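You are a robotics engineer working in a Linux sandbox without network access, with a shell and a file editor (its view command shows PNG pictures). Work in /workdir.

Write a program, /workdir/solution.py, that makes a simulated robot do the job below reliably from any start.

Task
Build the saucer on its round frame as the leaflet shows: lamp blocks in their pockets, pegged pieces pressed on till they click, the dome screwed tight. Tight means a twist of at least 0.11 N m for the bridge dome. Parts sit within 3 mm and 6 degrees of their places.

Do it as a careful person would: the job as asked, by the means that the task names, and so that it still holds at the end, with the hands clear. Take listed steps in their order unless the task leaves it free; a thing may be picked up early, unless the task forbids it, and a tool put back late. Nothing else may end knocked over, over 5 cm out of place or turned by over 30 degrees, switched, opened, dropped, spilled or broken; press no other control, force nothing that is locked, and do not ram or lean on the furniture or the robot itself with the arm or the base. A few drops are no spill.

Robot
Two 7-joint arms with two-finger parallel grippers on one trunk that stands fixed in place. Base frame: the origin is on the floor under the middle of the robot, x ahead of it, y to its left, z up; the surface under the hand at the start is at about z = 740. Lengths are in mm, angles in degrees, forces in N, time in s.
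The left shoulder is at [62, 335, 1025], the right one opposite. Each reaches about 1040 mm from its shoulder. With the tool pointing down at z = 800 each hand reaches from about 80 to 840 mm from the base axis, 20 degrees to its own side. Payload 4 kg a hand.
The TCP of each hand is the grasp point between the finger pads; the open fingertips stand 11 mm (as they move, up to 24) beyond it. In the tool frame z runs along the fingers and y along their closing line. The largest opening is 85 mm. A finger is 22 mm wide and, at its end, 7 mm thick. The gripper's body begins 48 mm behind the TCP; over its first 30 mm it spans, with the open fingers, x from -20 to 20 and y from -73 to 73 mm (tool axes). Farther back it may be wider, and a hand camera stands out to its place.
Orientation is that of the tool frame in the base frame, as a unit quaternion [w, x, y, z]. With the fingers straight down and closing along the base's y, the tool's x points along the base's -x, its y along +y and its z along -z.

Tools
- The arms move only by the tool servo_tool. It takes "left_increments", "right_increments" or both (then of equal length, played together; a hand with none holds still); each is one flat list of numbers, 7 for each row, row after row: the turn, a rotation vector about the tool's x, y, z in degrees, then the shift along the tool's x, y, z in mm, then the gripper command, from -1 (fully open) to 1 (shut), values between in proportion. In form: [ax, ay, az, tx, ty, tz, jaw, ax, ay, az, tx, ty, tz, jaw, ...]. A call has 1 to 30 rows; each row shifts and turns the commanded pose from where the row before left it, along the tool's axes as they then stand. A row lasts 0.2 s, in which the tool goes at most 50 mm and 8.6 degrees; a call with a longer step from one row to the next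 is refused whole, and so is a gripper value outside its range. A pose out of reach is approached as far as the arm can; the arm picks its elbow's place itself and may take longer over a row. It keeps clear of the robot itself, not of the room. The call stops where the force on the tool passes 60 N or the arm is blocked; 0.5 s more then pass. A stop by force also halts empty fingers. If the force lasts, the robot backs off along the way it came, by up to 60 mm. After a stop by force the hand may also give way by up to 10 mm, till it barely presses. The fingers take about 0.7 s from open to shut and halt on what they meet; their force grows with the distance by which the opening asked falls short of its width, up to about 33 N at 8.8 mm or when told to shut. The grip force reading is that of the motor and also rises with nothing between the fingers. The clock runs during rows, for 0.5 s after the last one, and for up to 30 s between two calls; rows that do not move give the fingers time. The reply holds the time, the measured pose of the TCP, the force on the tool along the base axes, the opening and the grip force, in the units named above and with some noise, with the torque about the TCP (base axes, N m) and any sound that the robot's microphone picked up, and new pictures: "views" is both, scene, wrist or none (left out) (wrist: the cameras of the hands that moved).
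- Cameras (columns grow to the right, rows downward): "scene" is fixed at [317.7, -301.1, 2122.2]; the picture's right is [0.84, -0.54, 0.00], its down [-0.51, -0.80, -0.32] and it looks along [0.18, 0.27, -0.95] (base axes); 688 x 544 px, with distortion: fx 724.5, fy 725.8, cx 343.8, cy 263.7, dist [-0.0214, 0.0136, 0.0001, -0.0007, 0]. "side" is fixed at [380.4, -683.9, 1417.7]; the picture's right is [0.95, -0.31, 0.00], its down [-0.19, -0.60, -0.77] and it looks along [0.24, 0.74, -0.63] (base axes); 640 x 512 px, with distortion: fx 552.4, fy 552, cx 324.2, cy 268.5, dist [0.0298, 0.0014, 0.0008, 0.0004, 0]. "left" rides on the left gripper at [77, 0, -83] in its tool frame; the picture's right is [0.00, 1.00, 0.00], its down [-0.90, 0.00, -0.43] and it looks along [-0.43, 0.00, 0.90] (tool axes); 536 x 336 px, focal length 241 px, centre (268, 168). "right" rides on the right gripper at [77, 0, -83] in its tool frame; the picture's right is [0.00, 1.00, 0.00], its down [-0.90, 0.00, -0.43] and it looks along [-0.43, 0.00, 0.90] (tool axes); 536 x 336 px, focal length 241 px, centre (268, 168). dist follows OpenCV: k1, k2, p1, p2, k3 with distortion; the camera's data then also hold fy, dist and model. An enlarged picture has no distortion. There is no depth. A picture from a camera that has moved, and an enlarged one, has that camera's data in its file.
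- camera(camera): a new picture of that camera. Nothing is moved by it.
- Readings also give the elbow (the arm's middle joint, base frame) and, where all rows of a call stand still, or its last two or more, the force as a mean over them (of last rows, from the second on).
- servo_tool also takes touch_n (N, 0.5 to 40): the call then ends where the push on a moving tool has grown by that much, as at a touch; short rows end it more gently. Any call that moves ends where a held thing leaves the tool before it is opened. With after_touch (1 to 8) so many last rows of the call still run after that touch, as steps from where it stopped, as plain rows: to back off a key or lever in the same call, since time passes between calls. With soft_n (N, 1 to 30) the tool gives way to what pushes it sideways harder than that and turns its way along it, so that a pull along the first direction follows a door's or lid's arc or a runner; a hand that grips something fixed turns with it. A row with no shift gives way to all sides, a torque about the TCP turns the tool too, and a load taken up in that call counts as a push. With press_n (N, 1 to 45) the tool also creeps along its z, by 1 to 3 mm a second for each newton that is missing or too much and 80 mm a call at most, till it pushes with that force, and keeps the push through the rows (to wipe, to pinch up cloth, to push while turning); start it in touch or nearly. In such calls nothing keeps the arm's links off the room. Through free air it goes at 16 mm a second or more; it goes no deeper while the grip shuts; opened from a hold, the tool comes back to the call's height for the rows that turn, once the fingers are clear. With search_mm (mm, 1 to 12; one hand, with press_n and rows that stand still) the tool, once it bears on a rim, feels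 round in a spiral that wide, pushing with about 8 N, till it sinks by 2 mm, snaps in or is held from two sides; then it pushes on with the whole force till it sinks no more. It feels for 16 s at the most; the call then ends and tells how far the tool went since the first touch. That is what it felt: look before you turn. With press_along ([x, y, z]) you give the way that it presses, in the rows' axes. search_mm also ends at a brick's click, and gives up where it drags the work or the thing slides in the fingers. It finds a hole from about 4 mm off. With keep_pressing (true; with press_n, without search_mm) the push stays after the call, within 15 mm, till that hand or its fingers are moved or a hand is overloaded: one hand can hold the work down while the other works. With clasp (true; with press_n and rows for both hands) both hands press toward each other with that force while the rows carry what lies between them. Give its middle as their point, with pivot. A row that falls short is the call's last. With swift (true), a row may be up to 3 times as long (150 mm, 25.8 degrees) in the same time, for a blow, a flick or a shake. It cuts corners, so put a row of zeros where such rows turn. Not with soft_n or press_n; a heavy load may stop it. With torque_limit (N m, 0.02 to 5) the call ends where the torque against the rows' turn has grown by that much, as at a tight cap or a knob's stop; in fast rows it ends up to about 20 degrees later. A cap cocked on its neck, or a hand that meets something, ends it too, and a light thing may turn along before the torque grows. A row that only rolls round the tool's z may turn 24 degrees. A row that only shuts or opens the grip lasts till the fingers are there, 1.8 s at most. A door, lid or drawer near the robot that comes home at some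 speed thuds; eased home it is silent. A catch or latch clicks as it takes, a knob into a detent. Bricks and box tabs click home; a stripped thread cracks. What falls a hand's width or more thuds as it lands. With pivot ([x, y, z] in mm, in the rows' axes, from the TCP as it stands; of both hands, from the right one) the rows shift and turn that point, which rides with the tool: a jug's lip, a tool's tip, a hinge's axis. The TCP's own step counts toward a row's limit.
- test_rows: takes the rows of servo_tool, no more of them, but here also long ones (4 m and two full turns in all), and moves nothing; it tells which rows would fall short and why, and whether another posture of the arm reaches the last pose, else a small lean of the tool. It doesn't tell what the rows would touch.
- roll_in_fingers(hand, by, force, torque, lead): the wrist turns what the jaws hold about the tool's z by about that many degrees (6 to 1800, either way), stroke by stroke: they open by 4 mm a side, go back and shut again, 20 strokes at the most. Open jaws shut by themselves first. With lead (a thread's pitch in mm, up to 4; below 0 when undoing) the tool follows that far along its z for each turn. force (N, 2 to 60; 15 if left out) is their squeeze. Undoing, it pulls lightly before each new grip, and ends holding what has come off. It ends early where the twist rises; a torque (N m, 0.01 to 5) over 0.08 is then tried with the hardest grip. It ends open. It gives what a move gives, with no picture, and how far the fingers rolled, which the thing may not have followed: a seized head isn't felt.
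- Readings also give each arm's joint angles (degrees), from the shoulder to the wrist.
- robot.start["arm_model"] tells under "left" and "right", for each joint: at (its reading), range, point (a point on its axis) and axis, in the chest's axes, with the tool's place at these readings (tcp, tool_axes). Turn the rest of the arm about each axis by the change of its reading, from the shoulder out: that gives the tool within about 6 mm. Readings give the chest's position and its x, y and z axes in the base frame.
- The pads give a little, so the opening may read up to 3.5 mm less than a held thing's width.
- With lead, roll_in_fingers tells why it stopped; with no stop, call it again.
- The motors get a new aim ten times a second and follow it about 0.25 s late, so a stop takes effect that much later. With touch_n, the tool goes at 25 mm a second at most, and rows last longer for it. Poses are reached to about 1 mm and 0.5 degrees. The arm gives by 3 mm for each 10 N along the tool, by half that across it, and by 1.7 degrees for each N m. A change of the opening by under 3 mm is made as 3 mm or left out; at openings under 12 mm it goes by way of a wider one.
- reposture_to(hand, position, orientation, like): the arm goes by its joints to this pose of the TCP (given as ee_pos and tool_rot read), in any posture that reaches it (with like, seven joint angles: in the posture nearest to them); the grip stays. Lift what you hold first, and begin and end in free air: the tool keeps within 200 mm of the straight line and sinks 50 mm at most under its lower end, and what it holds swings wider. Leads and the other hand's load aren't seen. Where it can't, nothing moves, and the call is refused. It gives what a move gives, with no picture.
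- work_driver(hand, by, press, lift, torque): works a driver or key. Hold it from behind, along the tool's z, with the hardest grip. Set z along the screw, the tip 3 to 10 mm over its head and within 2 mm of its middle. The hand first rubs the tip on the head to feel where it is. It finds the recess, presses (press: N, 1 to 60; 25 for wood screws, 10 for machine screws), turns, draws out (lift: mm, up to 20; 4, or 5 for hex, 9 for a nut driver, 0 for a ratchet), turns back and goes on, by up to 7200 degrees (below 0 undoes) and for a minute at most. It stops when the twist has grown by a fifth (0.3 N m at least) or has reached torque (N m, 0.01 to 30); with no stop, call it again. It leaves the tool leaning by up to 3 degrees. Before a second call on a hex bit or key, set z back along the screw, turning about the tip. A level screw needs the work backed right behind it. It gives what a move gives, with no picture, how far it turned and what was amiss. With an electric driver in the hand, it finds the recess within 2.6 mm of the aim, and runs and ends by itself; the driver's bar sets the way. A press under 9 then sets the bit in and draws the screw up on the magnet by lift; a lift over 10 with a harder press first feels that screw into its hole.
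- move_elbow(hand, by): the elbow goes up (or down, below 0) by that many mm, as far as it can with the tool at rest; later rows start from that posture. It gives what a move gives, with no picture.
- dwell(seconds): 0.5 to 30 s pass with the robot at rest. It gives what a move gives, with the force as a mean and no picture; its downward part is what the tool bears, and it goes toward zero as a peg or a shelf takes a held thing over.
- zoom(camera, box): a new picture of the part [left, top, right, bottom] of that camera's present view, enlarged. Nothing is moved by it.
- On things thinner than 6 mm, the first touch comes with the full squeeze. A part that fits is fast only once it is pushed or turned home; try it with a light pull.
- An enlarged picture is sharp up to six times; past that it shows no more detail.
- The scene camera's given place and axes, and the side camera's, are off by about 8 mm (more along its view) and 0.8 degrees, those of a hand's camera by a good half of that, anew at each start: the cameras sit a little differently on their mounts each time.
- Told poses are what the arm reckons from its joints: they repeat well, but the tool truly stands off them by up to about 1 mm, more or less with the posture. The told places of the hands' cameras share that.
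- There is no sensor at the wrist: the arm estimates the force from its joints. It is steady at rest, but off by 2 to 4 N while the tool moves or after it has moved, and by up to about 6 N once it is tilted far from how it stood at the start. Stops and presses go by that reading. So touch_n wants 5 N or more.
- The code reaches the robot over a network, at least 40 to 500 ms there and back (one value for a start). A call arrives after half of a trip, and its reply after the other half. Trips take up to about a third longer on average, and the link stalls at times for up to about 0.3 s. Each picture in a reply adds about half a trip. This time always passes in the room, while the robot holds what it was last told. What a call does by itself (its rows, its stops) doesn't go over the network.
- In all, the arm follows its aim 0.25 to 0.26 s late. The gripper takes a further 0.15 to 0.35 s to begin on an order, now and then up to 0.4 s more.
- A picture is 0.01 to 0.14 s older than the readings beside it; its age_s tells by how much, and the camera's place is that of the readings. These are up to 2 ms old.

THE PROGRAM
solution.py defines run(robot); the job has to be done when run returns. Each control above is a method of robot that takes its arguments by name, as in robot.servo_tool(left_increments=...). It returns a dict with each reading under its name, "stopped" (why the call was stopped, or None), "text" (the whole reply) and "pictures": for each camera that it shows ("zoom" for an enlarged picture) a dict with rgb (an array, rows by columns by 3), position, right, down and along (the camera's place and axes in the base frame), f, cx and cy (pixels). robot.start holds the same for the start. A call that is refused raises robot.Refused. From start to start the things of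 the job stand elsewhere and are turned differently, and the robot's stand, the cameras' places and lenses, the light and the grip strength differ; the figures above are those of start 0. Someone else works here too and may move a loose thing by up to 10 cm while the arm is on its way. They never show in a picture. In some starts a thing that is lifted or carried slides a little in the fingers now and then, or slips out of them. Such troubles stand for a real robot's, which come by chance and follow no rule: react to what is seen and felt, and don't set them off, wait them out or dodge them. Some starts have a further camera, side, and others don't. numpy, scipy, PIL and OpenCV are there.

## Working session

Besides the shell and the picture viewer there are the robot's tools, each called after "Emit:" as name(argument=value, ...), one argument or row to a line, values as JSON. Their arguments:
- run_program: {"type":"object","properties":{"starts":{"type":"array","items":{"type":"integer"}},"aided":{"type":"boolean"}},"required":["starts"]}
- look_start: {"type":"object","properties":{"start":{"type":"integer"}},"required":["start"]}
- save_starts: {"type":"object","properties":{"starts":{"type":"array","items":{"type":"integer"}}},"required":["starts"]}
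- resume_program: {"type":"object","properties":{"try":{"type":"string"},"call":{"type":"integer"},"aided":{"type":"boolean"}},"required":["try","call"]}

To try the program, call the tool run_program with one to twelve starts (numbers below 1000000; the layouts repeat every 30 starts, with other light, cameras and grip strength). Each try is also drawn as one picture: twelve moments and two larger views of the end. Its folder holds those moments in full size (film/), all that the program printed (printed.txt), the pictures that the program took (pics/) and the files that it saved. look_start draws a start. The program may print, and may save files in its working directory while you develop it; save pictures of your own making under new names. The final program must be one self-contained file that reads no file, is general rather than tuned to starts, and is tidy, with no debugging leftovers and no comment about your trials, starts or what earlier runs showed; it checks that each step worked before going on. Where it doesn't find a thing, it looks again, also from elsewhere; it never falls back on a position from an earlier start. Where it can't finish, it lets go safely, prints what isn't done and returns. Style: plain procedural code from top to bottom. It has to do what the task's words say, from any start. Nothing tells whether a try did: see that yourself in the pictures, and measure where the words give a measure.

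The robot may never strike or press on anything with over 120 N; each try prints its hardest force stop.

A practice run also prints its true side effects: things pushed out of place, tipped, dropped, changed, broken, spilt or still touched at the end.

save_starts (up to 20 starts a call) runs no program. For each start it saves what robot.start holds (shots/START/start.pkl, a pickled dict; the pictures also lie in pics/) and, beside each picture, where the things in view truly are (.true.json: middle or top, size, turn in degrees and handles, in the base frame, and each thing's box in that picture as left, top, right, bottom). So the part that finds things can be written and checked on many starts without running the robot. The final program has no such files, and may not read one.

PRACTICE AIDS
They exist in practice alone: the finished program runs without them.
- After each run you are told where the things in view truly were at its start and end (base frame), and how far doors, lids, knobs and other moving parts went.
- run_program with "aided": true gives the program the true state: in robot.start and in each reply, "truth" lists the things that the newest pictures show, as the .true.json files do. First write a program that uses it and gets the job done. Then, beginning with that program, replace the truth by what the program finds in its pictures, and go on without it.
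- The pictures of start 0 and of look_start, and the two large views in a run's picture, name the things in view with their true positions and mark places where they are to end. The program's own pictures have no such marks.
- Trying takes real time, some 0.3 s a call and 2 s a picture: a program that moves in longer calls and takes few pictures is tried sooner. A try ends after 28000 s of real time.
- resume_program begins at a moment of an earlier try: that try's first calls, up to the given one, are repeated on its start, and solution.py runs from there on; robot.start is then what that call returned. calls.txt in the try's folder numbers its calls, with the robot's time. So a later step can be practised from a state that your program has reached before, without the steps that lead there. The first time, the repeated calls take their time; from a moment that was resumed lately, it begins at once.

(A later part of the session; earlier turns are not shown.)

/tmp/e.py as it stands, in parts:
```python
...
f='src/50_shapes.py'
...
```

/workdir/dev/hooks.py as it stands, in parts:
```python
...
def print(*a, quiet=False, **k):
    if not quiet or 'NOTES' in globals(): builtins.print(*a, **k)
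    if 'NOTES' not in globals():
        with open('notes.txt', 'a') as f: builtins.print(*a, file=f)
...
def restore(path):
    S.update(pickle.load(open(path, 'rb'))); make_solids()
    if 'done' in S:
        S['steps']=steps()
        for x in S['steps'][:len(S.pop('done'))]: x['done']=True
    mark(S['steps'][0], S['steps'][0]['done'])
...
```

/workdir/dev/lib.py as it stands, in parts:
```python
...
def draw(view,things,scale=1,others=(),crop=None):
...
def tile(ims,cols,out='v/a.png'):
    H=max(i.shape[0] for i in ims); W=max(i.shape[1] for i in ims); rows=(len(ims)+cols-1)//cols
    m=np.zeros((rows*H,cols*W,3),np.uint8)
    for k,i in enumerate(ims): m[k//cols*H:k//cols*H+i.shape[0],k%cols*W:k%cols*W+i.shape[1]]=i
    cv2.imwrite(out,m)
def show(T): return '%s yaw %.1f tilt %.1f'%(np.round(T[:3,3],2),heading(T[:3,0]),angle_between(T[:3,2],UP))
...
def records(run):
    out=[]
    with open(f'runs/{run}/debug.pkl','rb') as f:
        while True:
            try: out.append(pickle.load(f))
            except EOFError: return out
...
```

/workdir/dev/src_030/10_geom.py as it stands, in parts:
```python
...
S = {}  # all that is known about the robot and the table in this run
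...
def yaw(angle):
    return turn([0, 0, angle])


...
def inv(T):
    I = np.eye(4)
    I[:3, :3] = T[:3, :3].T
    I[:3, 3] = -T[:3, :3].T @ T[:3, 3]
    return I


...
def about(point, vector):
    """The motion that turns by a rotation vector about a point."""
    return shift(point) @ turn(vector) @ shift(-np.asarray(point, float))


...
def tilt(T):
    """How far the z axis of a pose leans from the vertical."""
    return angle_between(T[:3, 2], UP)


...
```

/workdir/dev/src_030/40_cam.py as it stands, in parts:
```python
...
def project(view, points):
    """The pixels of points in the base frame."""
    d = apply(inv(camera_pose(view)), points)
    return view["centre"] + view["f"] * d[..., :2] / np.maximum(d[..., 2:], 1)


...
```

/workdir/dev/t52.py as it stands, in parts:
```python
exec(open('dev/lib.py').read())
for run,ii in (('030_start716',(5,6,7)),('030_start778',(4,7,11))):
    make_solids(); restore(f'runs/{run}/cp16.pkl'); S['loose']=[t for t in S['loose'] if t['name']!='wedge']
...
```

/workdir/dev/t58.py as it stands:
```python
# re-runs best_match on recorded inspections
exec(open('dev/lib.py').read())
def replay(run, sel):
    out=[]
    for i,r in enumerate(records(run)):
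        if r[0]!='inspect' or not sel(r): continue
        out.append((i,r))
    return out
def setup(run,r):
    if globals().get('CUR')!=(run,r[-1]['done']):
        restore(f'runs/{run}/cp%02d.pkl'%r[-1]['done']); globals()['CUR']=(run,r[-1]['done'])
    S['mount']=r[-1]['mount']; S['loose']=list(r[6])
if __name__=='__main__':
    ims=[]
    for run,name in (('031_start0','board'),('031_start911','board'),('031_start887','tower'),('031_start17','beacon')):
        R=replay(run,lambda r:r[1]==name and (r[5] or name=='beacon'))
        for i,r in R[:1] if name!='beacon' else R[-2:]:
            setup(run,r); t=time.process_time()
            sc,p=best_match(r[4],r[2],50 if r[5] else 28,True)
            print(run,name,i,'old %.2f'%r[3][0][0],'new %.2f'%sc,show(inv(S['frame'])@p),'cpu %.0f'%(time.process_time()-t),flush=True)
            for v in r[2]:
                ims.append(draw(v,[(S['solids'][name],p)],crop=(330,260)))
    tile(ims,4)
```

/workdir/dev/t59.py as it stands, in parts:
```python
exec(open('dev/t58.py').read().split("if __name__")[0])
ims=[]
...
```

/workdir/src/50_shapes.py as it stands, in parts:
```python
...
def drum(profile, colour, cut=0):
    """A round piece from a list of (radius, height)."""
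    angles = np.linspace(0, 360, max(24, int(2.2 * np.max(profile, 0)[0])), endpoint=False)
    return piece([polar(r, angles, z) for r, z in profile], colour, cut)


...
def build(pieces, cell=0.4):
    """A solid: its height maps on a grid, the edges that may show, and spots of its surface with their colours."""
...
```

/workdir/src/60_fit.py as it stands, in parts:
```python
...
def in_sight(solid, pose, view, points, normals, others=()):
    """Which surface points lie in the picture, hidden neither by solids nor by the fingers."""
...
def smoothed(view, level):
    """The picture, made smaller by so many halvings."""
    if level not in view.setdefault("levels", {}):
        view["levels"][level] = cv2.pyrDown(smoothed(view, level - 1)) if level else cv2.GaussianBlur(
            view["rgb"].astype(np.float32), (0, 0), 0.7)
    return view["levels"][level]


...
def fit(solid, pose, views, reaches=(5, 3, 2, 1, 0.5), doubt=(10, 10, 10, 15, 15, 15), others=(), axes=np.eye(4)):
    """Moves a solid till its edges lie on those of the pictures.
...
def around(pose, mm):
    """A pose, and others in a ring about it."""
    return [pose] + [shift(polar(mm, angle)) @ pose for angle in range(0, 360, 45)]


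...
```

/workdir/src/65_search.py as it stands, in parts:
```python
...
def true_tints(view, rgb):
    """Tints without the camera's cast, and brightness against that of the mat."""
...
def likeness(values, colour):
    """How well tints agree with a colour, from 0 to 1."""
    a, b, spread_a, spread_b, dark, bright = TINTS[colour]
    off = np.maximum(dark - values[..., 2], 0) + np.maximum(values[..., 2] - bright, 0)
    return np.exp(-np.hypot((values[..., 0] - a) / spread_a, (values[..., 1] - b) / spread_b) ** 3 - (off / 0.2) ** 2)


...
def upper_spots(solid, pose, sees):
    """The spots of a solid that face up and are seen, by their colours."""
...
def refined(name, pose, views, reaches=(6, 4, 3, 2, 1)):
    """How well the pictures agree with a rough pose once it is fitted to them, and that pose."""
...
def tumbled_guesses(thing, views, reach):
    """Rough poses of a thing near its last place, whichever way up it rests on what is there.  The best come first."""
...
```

View /workdir/v/a.png

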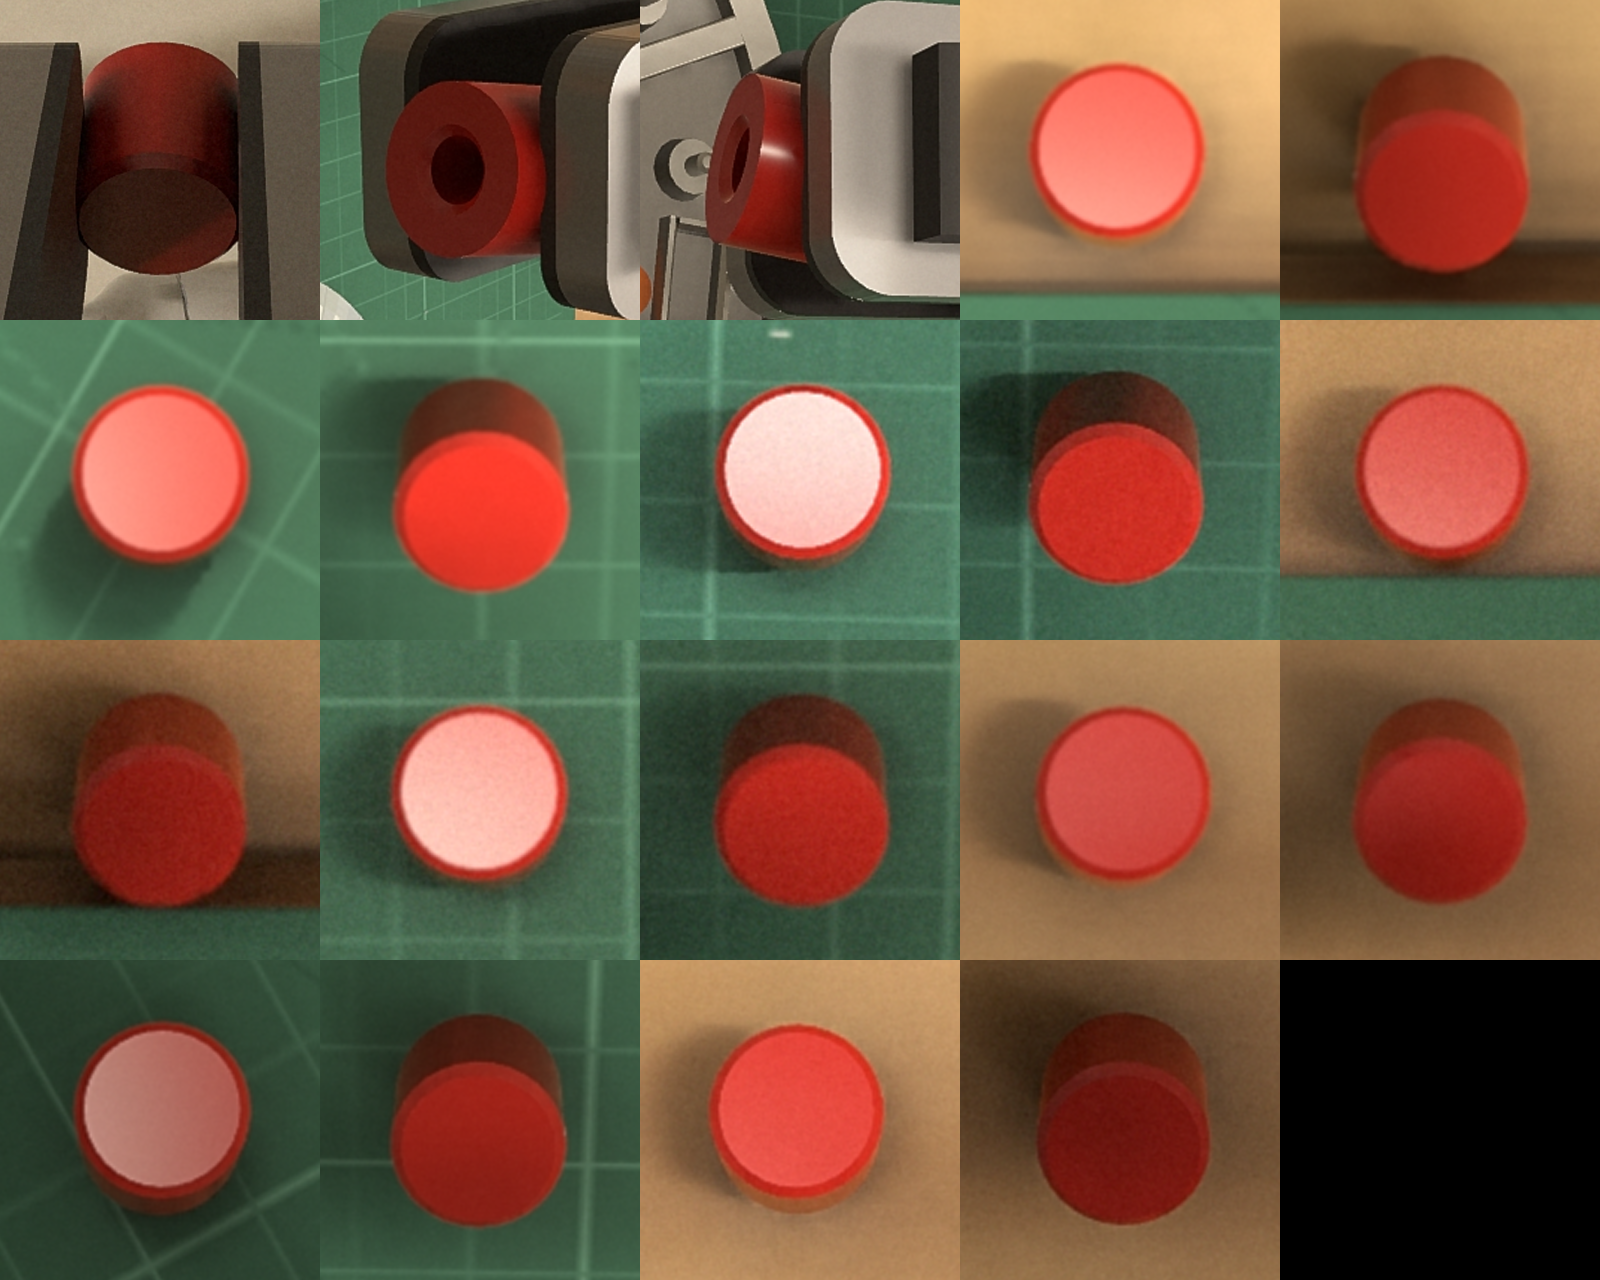

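```bash
cd /workdir && cat > dev/t61.py <<'EOF'
exec(open('dev/t58.py').read().split("if __name__")[0])
run='031_start17'
R=[x for x in replay(run,lambda r:r[1]=='beacon') if 60<tilt(x[1][3][0][1])<120 and x[1][3][0][0]>.5]
setup(run,R[0][1]); ims=[]
for rad,h in ((6.9,13),(6.9,14),(7,14),(7,15),(6.5,13),(6.5,14),(6.75,14)):
    sol=build([drum([(rad,0),(rad,h-.8),(rad-.8,h)],'beacon'),drum([(2.6,0),(2.6,8)],'grey',-1)]); out=[]
    for i,r in R:
        S['mount']=r[-1]['mount']; p0=r[3][0][1]; fl=about([0,0,6.5],[180,0,0])
        both=[max((fit(sol,q,r[2],(2,1,.5),(3,3,3,8,8,8)) for q in around(p,1.5)),key=lambda e:e[1]) for p in (p0,p0@fl)]
        p=max(both,key=lambda e:e[1])[0]
        each=[fit(sol,p,[v],(2,1,.5),(3,3,3,8,8,8))[1] for v in r[2]]
        out.append([max(b[1] for b in both),min(b[1] for b in both)]+each)
        if (rad,h)==(7,14) and len(ims)<8: ims+=[draw(v,[(sol,p)],scale=3,crop=(400,400)) for v in r[2]]
    print(rad,h,np.round(np.mean(out,0),2),np.round(np.array(out)[:,0],2))
tile(ims,4)
EOF
OMP_NUM_THREADS=1 python3 dev/t61.py
```

```text
6.9 13 [0.53 0.51 0.66 0.45] [0.52 0.54 0.53 0.55 0.55 0.48 0.52 0.57 0.52 0.57 0.52 0.53]
6.9 14 [0.52 0.48 0.67 0.42] [0.52 0.54 0.5  0.49 0.52 0.52 0.53 0.55 0.52 0.58 0.53 0.52]
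7 14 [0.52 0.47 0.67 0.41] [0.51 0.54 0.5  0.54 0.51 0.52 0.52 0.54 0.51 0.56 0.53 0.5 ]
7 15 [0.43 0.4  0.5  0.41] [0.41 0.45 0.4  0.42 0.41 0.44 0.42 0.46 0.41 0.45 0.46 0.41]
6.5 13 [0.51 0.48 0.61 0.42] [0.53 0.52 0.5  0.53 0.51 0.47 0.49 0.55 0.5  0.54 0.49 0.5 ]
6.5 14 [0.53 0.49 0.67 0.41] [0.5  0.52 0.51 0.55 0.51 0.53 0.54 0.54 0.51 0.57 0.53 0.5 ]
6.75 14 [0.53 0.49 0.69 0.41] [0.52 0.52 0.49 0.56 0.52 0.53 0.53 0.55 0.52 0.58 0.53 0.5 ]
```

View /workdir/v/a.png

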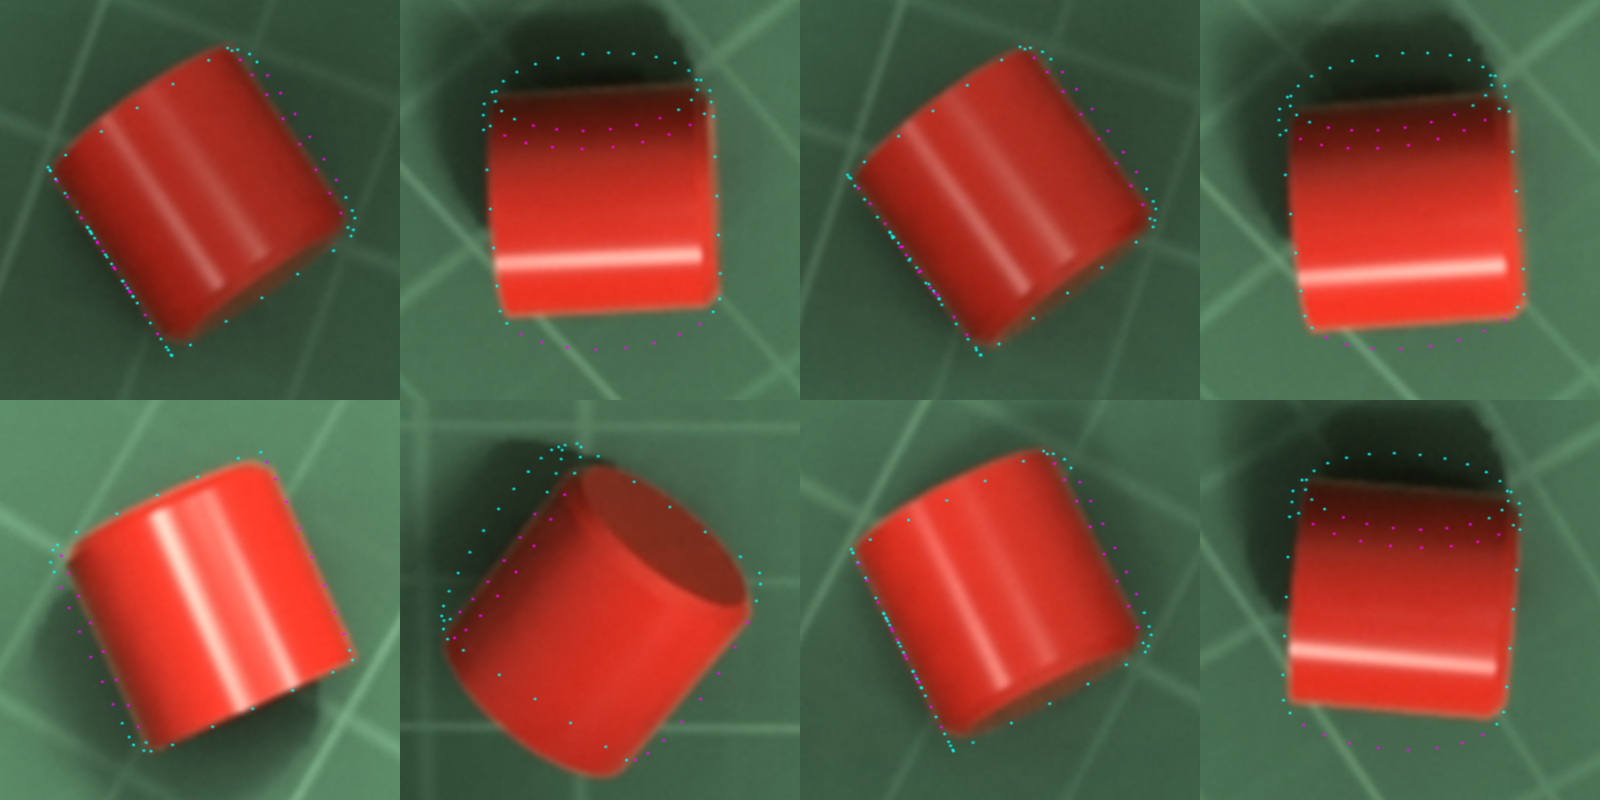

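```bash
cd /workdir && cat > dev/t62.py <<'EOF'
exec(open('dev/t58.py').read().split("if __name__")[0])
def shares(solid,pose,views,others):
    for view in views:
        spots = upper_spots(solid, pose, lambda points, normals: in_sight(solid, pose, view, points, normals, others))
        for colour, points in spots.items():
            u, v = np.round(project(view, points)).astype(int).T
            t=true_tints(view, smoothed(view, 0)[v, u])
            print('  ',colour,len(t),np.percentile(t,[15,50,85],axis=0).T.round(2).tolist(),likeness(t,colour).mean().round(2))
for run,name,k in (('031_start0','board',9),('031_start911','board',118)):
    i,r=replay(run,lambda r:r[1]==name and r[5])[0]
    setup(run,r); solid=S['solids'][name]
    G=tumbled_guesses(r[4],r[2],50)
    sc,p=refined(name,G[k],r[2])
    F=[refined(name,p@yaw(a),r[2]) for a in range(0,360,40)]
    print([round(f[0],2) for f in F]); sc,p=max(F,key=lambda f:f[0])
    others=[(S['solids']['frame'],S['frame'])]
    print(fit(solid,p,r[2],(1,.5),others=others)[1],show(inv(S['frame'])@p))
    shares(solid,p,r[2],others)
for run in ('030_start716','030_start747','030_start809','030_start842'):
    i,r=replay(run,lambda r:r[1]=='board')[0] if 0 else (0,[x for x in records(run) if x[0]=='inspect' and x[1]=='board'][-1])
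    restore(f'runs/{run}/cp06.pkl'); S['mount']=r[-1]['mount']; print(run,r[3][0][0]); shares(S['solids']['board'],r[3][0][1],r[2],[])
EOF
OMP_NUM_THREADS=1 python3 dev/t62.py
```

```text
[np.float64(0.66), np.float64(0.45), np.float64(0.53), np.float64(0.54), np.float64(0.51), np.float64(0.53), np.float64(0.53), np.float64(0.52), np.float64(0.47)]
0.7575086675166557 [24.44 23.48 24.98] yaw -103.4 tilt 174.5
   board 39 [[-0.25, -0.22, -0.13], [-0.23, -0.21, -0.15], [0.2, 0.34, 0.38]] 0.45
   board 39 [[-0.59, -0.47, -0.28], [-0.43, -0.36, -0.25], [-0.28, -0.06, 0.04]] 0.53
[np.float64(0.49), np.float64(0.52), np.float64(0.54), np.float64(0.65), np.float64(0.54), np.float64(0.58), np.float64(0.52), np.float64(0.52), np.float64(0.52)]
0.8027112317550946 [  2.37 -12.51  21.46] yaw -38.5 tilt 59.5
   black 29 [[-0.22, 0.02, 0.09], [-0.3, -0.08, -0.03], [-1.17, -0.94, -0.78]] 0.68
   white 6 [[0.01, 0.04, 0.05], [-0.08, -0.07, -0.06], [0.55, 0.59, 0.66]] 0.67
   cream 10 [[-0.06, -0.02, 0.02], [-0.39, -0.37, -0.33], [0.41, 0.5, 0.68]] 0.25
   board 13 [[-0.73, -0.64, -0.38], [-0.52, -0.5, -0.36], [-0.42, -0.22, -0.09]] 0.21
   black 34 [[-0.11, 0.05, 0.1], [-0.22, -0.08, -0.04], [-1.19, -0.94, -0.73]] 0.78
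   white 6 [[0.04, 0.05, 0.05], [-0.12, -0.11, -0.1], [0.28, 0.35, 0.4]] 0.04
   cream 12 [[0.02, 0.06, 0.08], [-0.46, -0.38, -0.35], [0.21, 0.45, 0.6]] 0.17
   board 11 [[-0.82, -0.81, -0.61], [-0.57, -0.56, -0.5], [-0.47, -0.2, -0.11]] 0.0
030_start716 0.8466814722118551
   black 22 [[0.06, 0.07, 0.08], [0.0, 0.01, 0.02], [-0.17, -0.14, -0.12]] 1.0
   white 32 [[0.05, 0.06, 0.06], [-0.03, -0.03, -0.02], [0.96, 0.98, 0.99]] 0.97
   cream 7 [[0.07, 0.08, 0.12], [-0.32, -0.29, -0.26], [0.75, 0.89, 0.92]] 0.61
   board 37 [[-0.55, -0.46, -0.35], [-0.41, -0.35, -0.29], [-0.09, 0.03, 0.23]] 0.71
   black 22 [[0.07, 0.07, 0.08], [-0.01, 0.0, 0.01], [-0.39, -0.37, -0.35]] 1.0
   white 32 [[0.06, 0.06, 0.06], [-0.03, -0.03, -0.03], [1.02, 1.04, 1.05]] 0.96
   cream 7 [[0.09, 0.09, 0.11], [-0.34, -0.33, -0.31], [0.89, 0.93, 0.95]] 0.42
   board 37 [[-0.83, -0.77, -0.71], [-0.54, -0.51, -0.48], [-0.13, -0.06, -0.0]] 0.03
030_start747 0.8086444352413668
   black 22 [[0.08, 0.08, 0.09], [-0.02, -0.01, 0.0], [-0.27, -0.23, -0.22]] 1.0
   white 32 [[-0.01, -0.0, 0.0], [0.02, 0.03, 0.03], [1.02, 1.02, 1.03]] 0.98
   cream 7 [[0.01, 0.01, 0.02], [-0.23, -0.21, -0.19], [0.94, 0.94, 0.95]] 0.93
   board 36 [[-0.71, -0.65, -0.61], [-0.51, -0.47, -0.45], [-0.0, 0.05, 0.12]] 0.09
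   black 22 [[0.1, 0.11, 0.13], [-0.06, -0.04, -0.03], [-0.67, -0.6, -0.54]] 0.96
   white 32 [[0.03, 0.04, 0.06], [-0.04, -0.03, -0.02], [1.07, 1.11, 1.13]] 0.98
   cream 7 [[0.1, 0.12, 0.14], [-0.41, -0.37, -0.36], [0.7, 0.89, 0.94]] 0.23
   board 37 [[-0.84, -0.77, -0.65], [-0.58, -0.55, -0.53], [-0.4, -0.24, -0.02]] 0.02
030_start809 0.8877134563214314
   black 22 [[0.04, 0.06, 0.06], [-0.01, -0.01, 0.0], [-0.13, -0.1, -0.08]] 1.0
   white 32 [[0.03, 0.04, 0.04], [0.03, 0.04, 0.04], [0.81, 0.82, 0.82]] 0.98
   cream 7 [[0.03, 0.04, 0.04], [-0.08, -0.07, -0.06], [0.78, 0.78, 0.78]] 0.94
   board 39 [[-0.4, -0.35, -0.31], [-0.33, -0.3, -0.27], [0.14, 0.2, 0.27]] 0.95
   black 22 [[0.05, 0.07, 0.08], [-0.02, -0.01, 0.01], [-0.58, -0.45, -0.29]] 1.0
   white 32 [[0.07, 0.08, 0.08], [-0.08, -0.07, -0.07], [0.55, 0.58, 0.66]] 0.59
   cream 7 [[0.04, 0.04, 0.11], [-0.35, -0.24, -0.12], [0.68, 0.81, 0.84]] 0.68
   board 37 [[-0.56, -0.5, -0.45], [-0.41, -0.38, -0.35], [-0.32, -0.04, 0.15]] 0.63
030_start842 0.9109166162265229
   black 22 [[0.05, 0.07, 0.08], [-0.01, 0.0, 0.01], [-0.1, -0.07, -0.06]] 1.0
   white 32 [[0.02, 0.02, 0.02], [-0.0, 0.01, 0.01], [0.98, 0.98, 0.98]] 1.0
   cream 7 [[0.02, 0.03, 0.04], [-0.26, -0.25, -0.24], [0.89, 0.89, 0.91]] 0.88
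   board 40 [[-0.46, -0.36, -0.26], [-0.36, -0.29, -0.24], [0.15, 0.2, 0.32]] 0.86
   black 22 [[0.06, 0.07, 0.07], [-0.0, 0.0, 0.01], [0.07, 0.09, 0.11]] 1.0
   white 32 [[0.02, 0.02, 0.02], [0.0, 0.01, 0.02], [1.03, 1.04, 1.04]] 1.0
   cream 7 [[0.03, 0.04, 0.06], [-0.25, -0.23, -0.19], [0.93, 0.95, 0.97]] 0.93
   board 37 [[-0.27, -0.21, -0.13], [-0.23, -0.19, -0.13], [0.32, 0.41, 0.55]] 0.42
```

```bash
cd /workdir && grep -n "reposture" runs/031_start17/calls.txt | tail -5; awk '$1>2900 && $1<3010' runs/031_start17/elbows.txt | cut -d' ' -f1,2,6-8,16- | grep -B8 -A12 -m1 reposture
```

```text
103:103 276.1 s reposture_to
340:340 856.7 s reposture_to
1115:1115 2945.0 s reposture_to
1122:1122 2964.0 s reposture_to
1263:1263 3266.9 s reposture_to
2917.9 move_elbow [154.9, -114.1, 1373.0] [67.7, 33.8, 21.4, 118.0, 19.3, 40.3, -124.7]
2921.9 servo_tool [231.9, -288.9, 1406.9] [15.3, 25.0, -10.1, 119.5, 4.9, 38.7, -28.6]
2928.2 servo_tool [241.0, -261.0, 1399.0] [22.4, 27.3, 0.6, 120.6, -0.7, 32.2, -62.0]
2929.9 servo_tool [252.0, -256.9, 1392.0] [22.5, 29.2, 0.6, 121.2, -0.8, 29.9, -61.9]
2932.5 servo_tool [278.0, -246.0, 1375.1] [22.4, 33.7, 0.6, 122.5, -1.1, 23.9, -61.6]
2934.6 servo_tool [278.0, -246.0, 1375.1] [22.4, 33.7, 0.6, 122.5, -1.1, 23.9, -61.6]
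2936.4 servo_tool [253.0, -255.0, 1391.0] [22.6, 29.4, 0.9, 121.3, -1.1, 29.4, -61.6]
2938.8 servo_tool [158.9, -293.9, 1432.1] [23.2, 14.4, 1.6, 111.3, -0.6, 54.5, -62.1]
2945.0 reposture_to [148.9, -148.9, 1393.9] [65.4, 28.7, -10.2, 134.0, 69.2, 69.5, -163.1]
2947.6 servo_tool [46.1, -8.9, 1297.0] [93.7, 49.3, 27.9, 136.2, 72.0, 39.1, -174.3]
2954.6 servo_tool [44.0, -8.2, 1295.1] [93.9, 49.7, 28.0, 136.4, 72.5, 38.9, -175.6]
2956.6 servo_tool [44.0, -8.2, 1295.1] [93.9, 49.7, 28.0, 136.4, 72.5, 38.9, -175.6]
2958.7 servo_tool [38.9, -40.2, 1329.1] [95.3, 43.4, 20.2, 134.4, 62.5, 48.7, -168.8]
2960.1 servo_tool [45.0, -122.1, 1390.0] [95.8, 29.4, 20.2, 132.9, 57.4, 58.8, -155.1]
2964.0 reposture_to [125.1, -297.0, 1439.1] [31.4, 10.4, -26.5, 125.6, 39.9, 51.4, -114.7]
2966.2 servo_tool [157.2, -270.1, 1430.1] [34.6, 16.1, -24.3, 129.8, 47.9, 45.6, -125.2]
2969.5 servo_tool [212.1, -366.0, 1416.1] [-10.7, 22.3, -43.9, 113.2, 16.0, 52.9, -71.0]
2974.3 servo_tool [66.0, -349.9, 1445.0] [-54.2, 3.2, -41.1, 115.4, 2.3, 62.1, 12.2]
2979.4 servo_tool [66.0, -349.9, 1445.0] [-54.0, 3.3, -41.2, 115.4, 2.4, 62.1, 11.8]
2984.4 servo_tool [66.0, -349.9, 1445.0] [-54.0, 3.3, -41.2, 115.4, 2.4, 62.1, 11.8]
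2988.3 servo_tool [66.0, -349.9, 1445.0] [-54.0, 3.3, -41.2, 115.4, 2.5, 62.1, 11.8]
```

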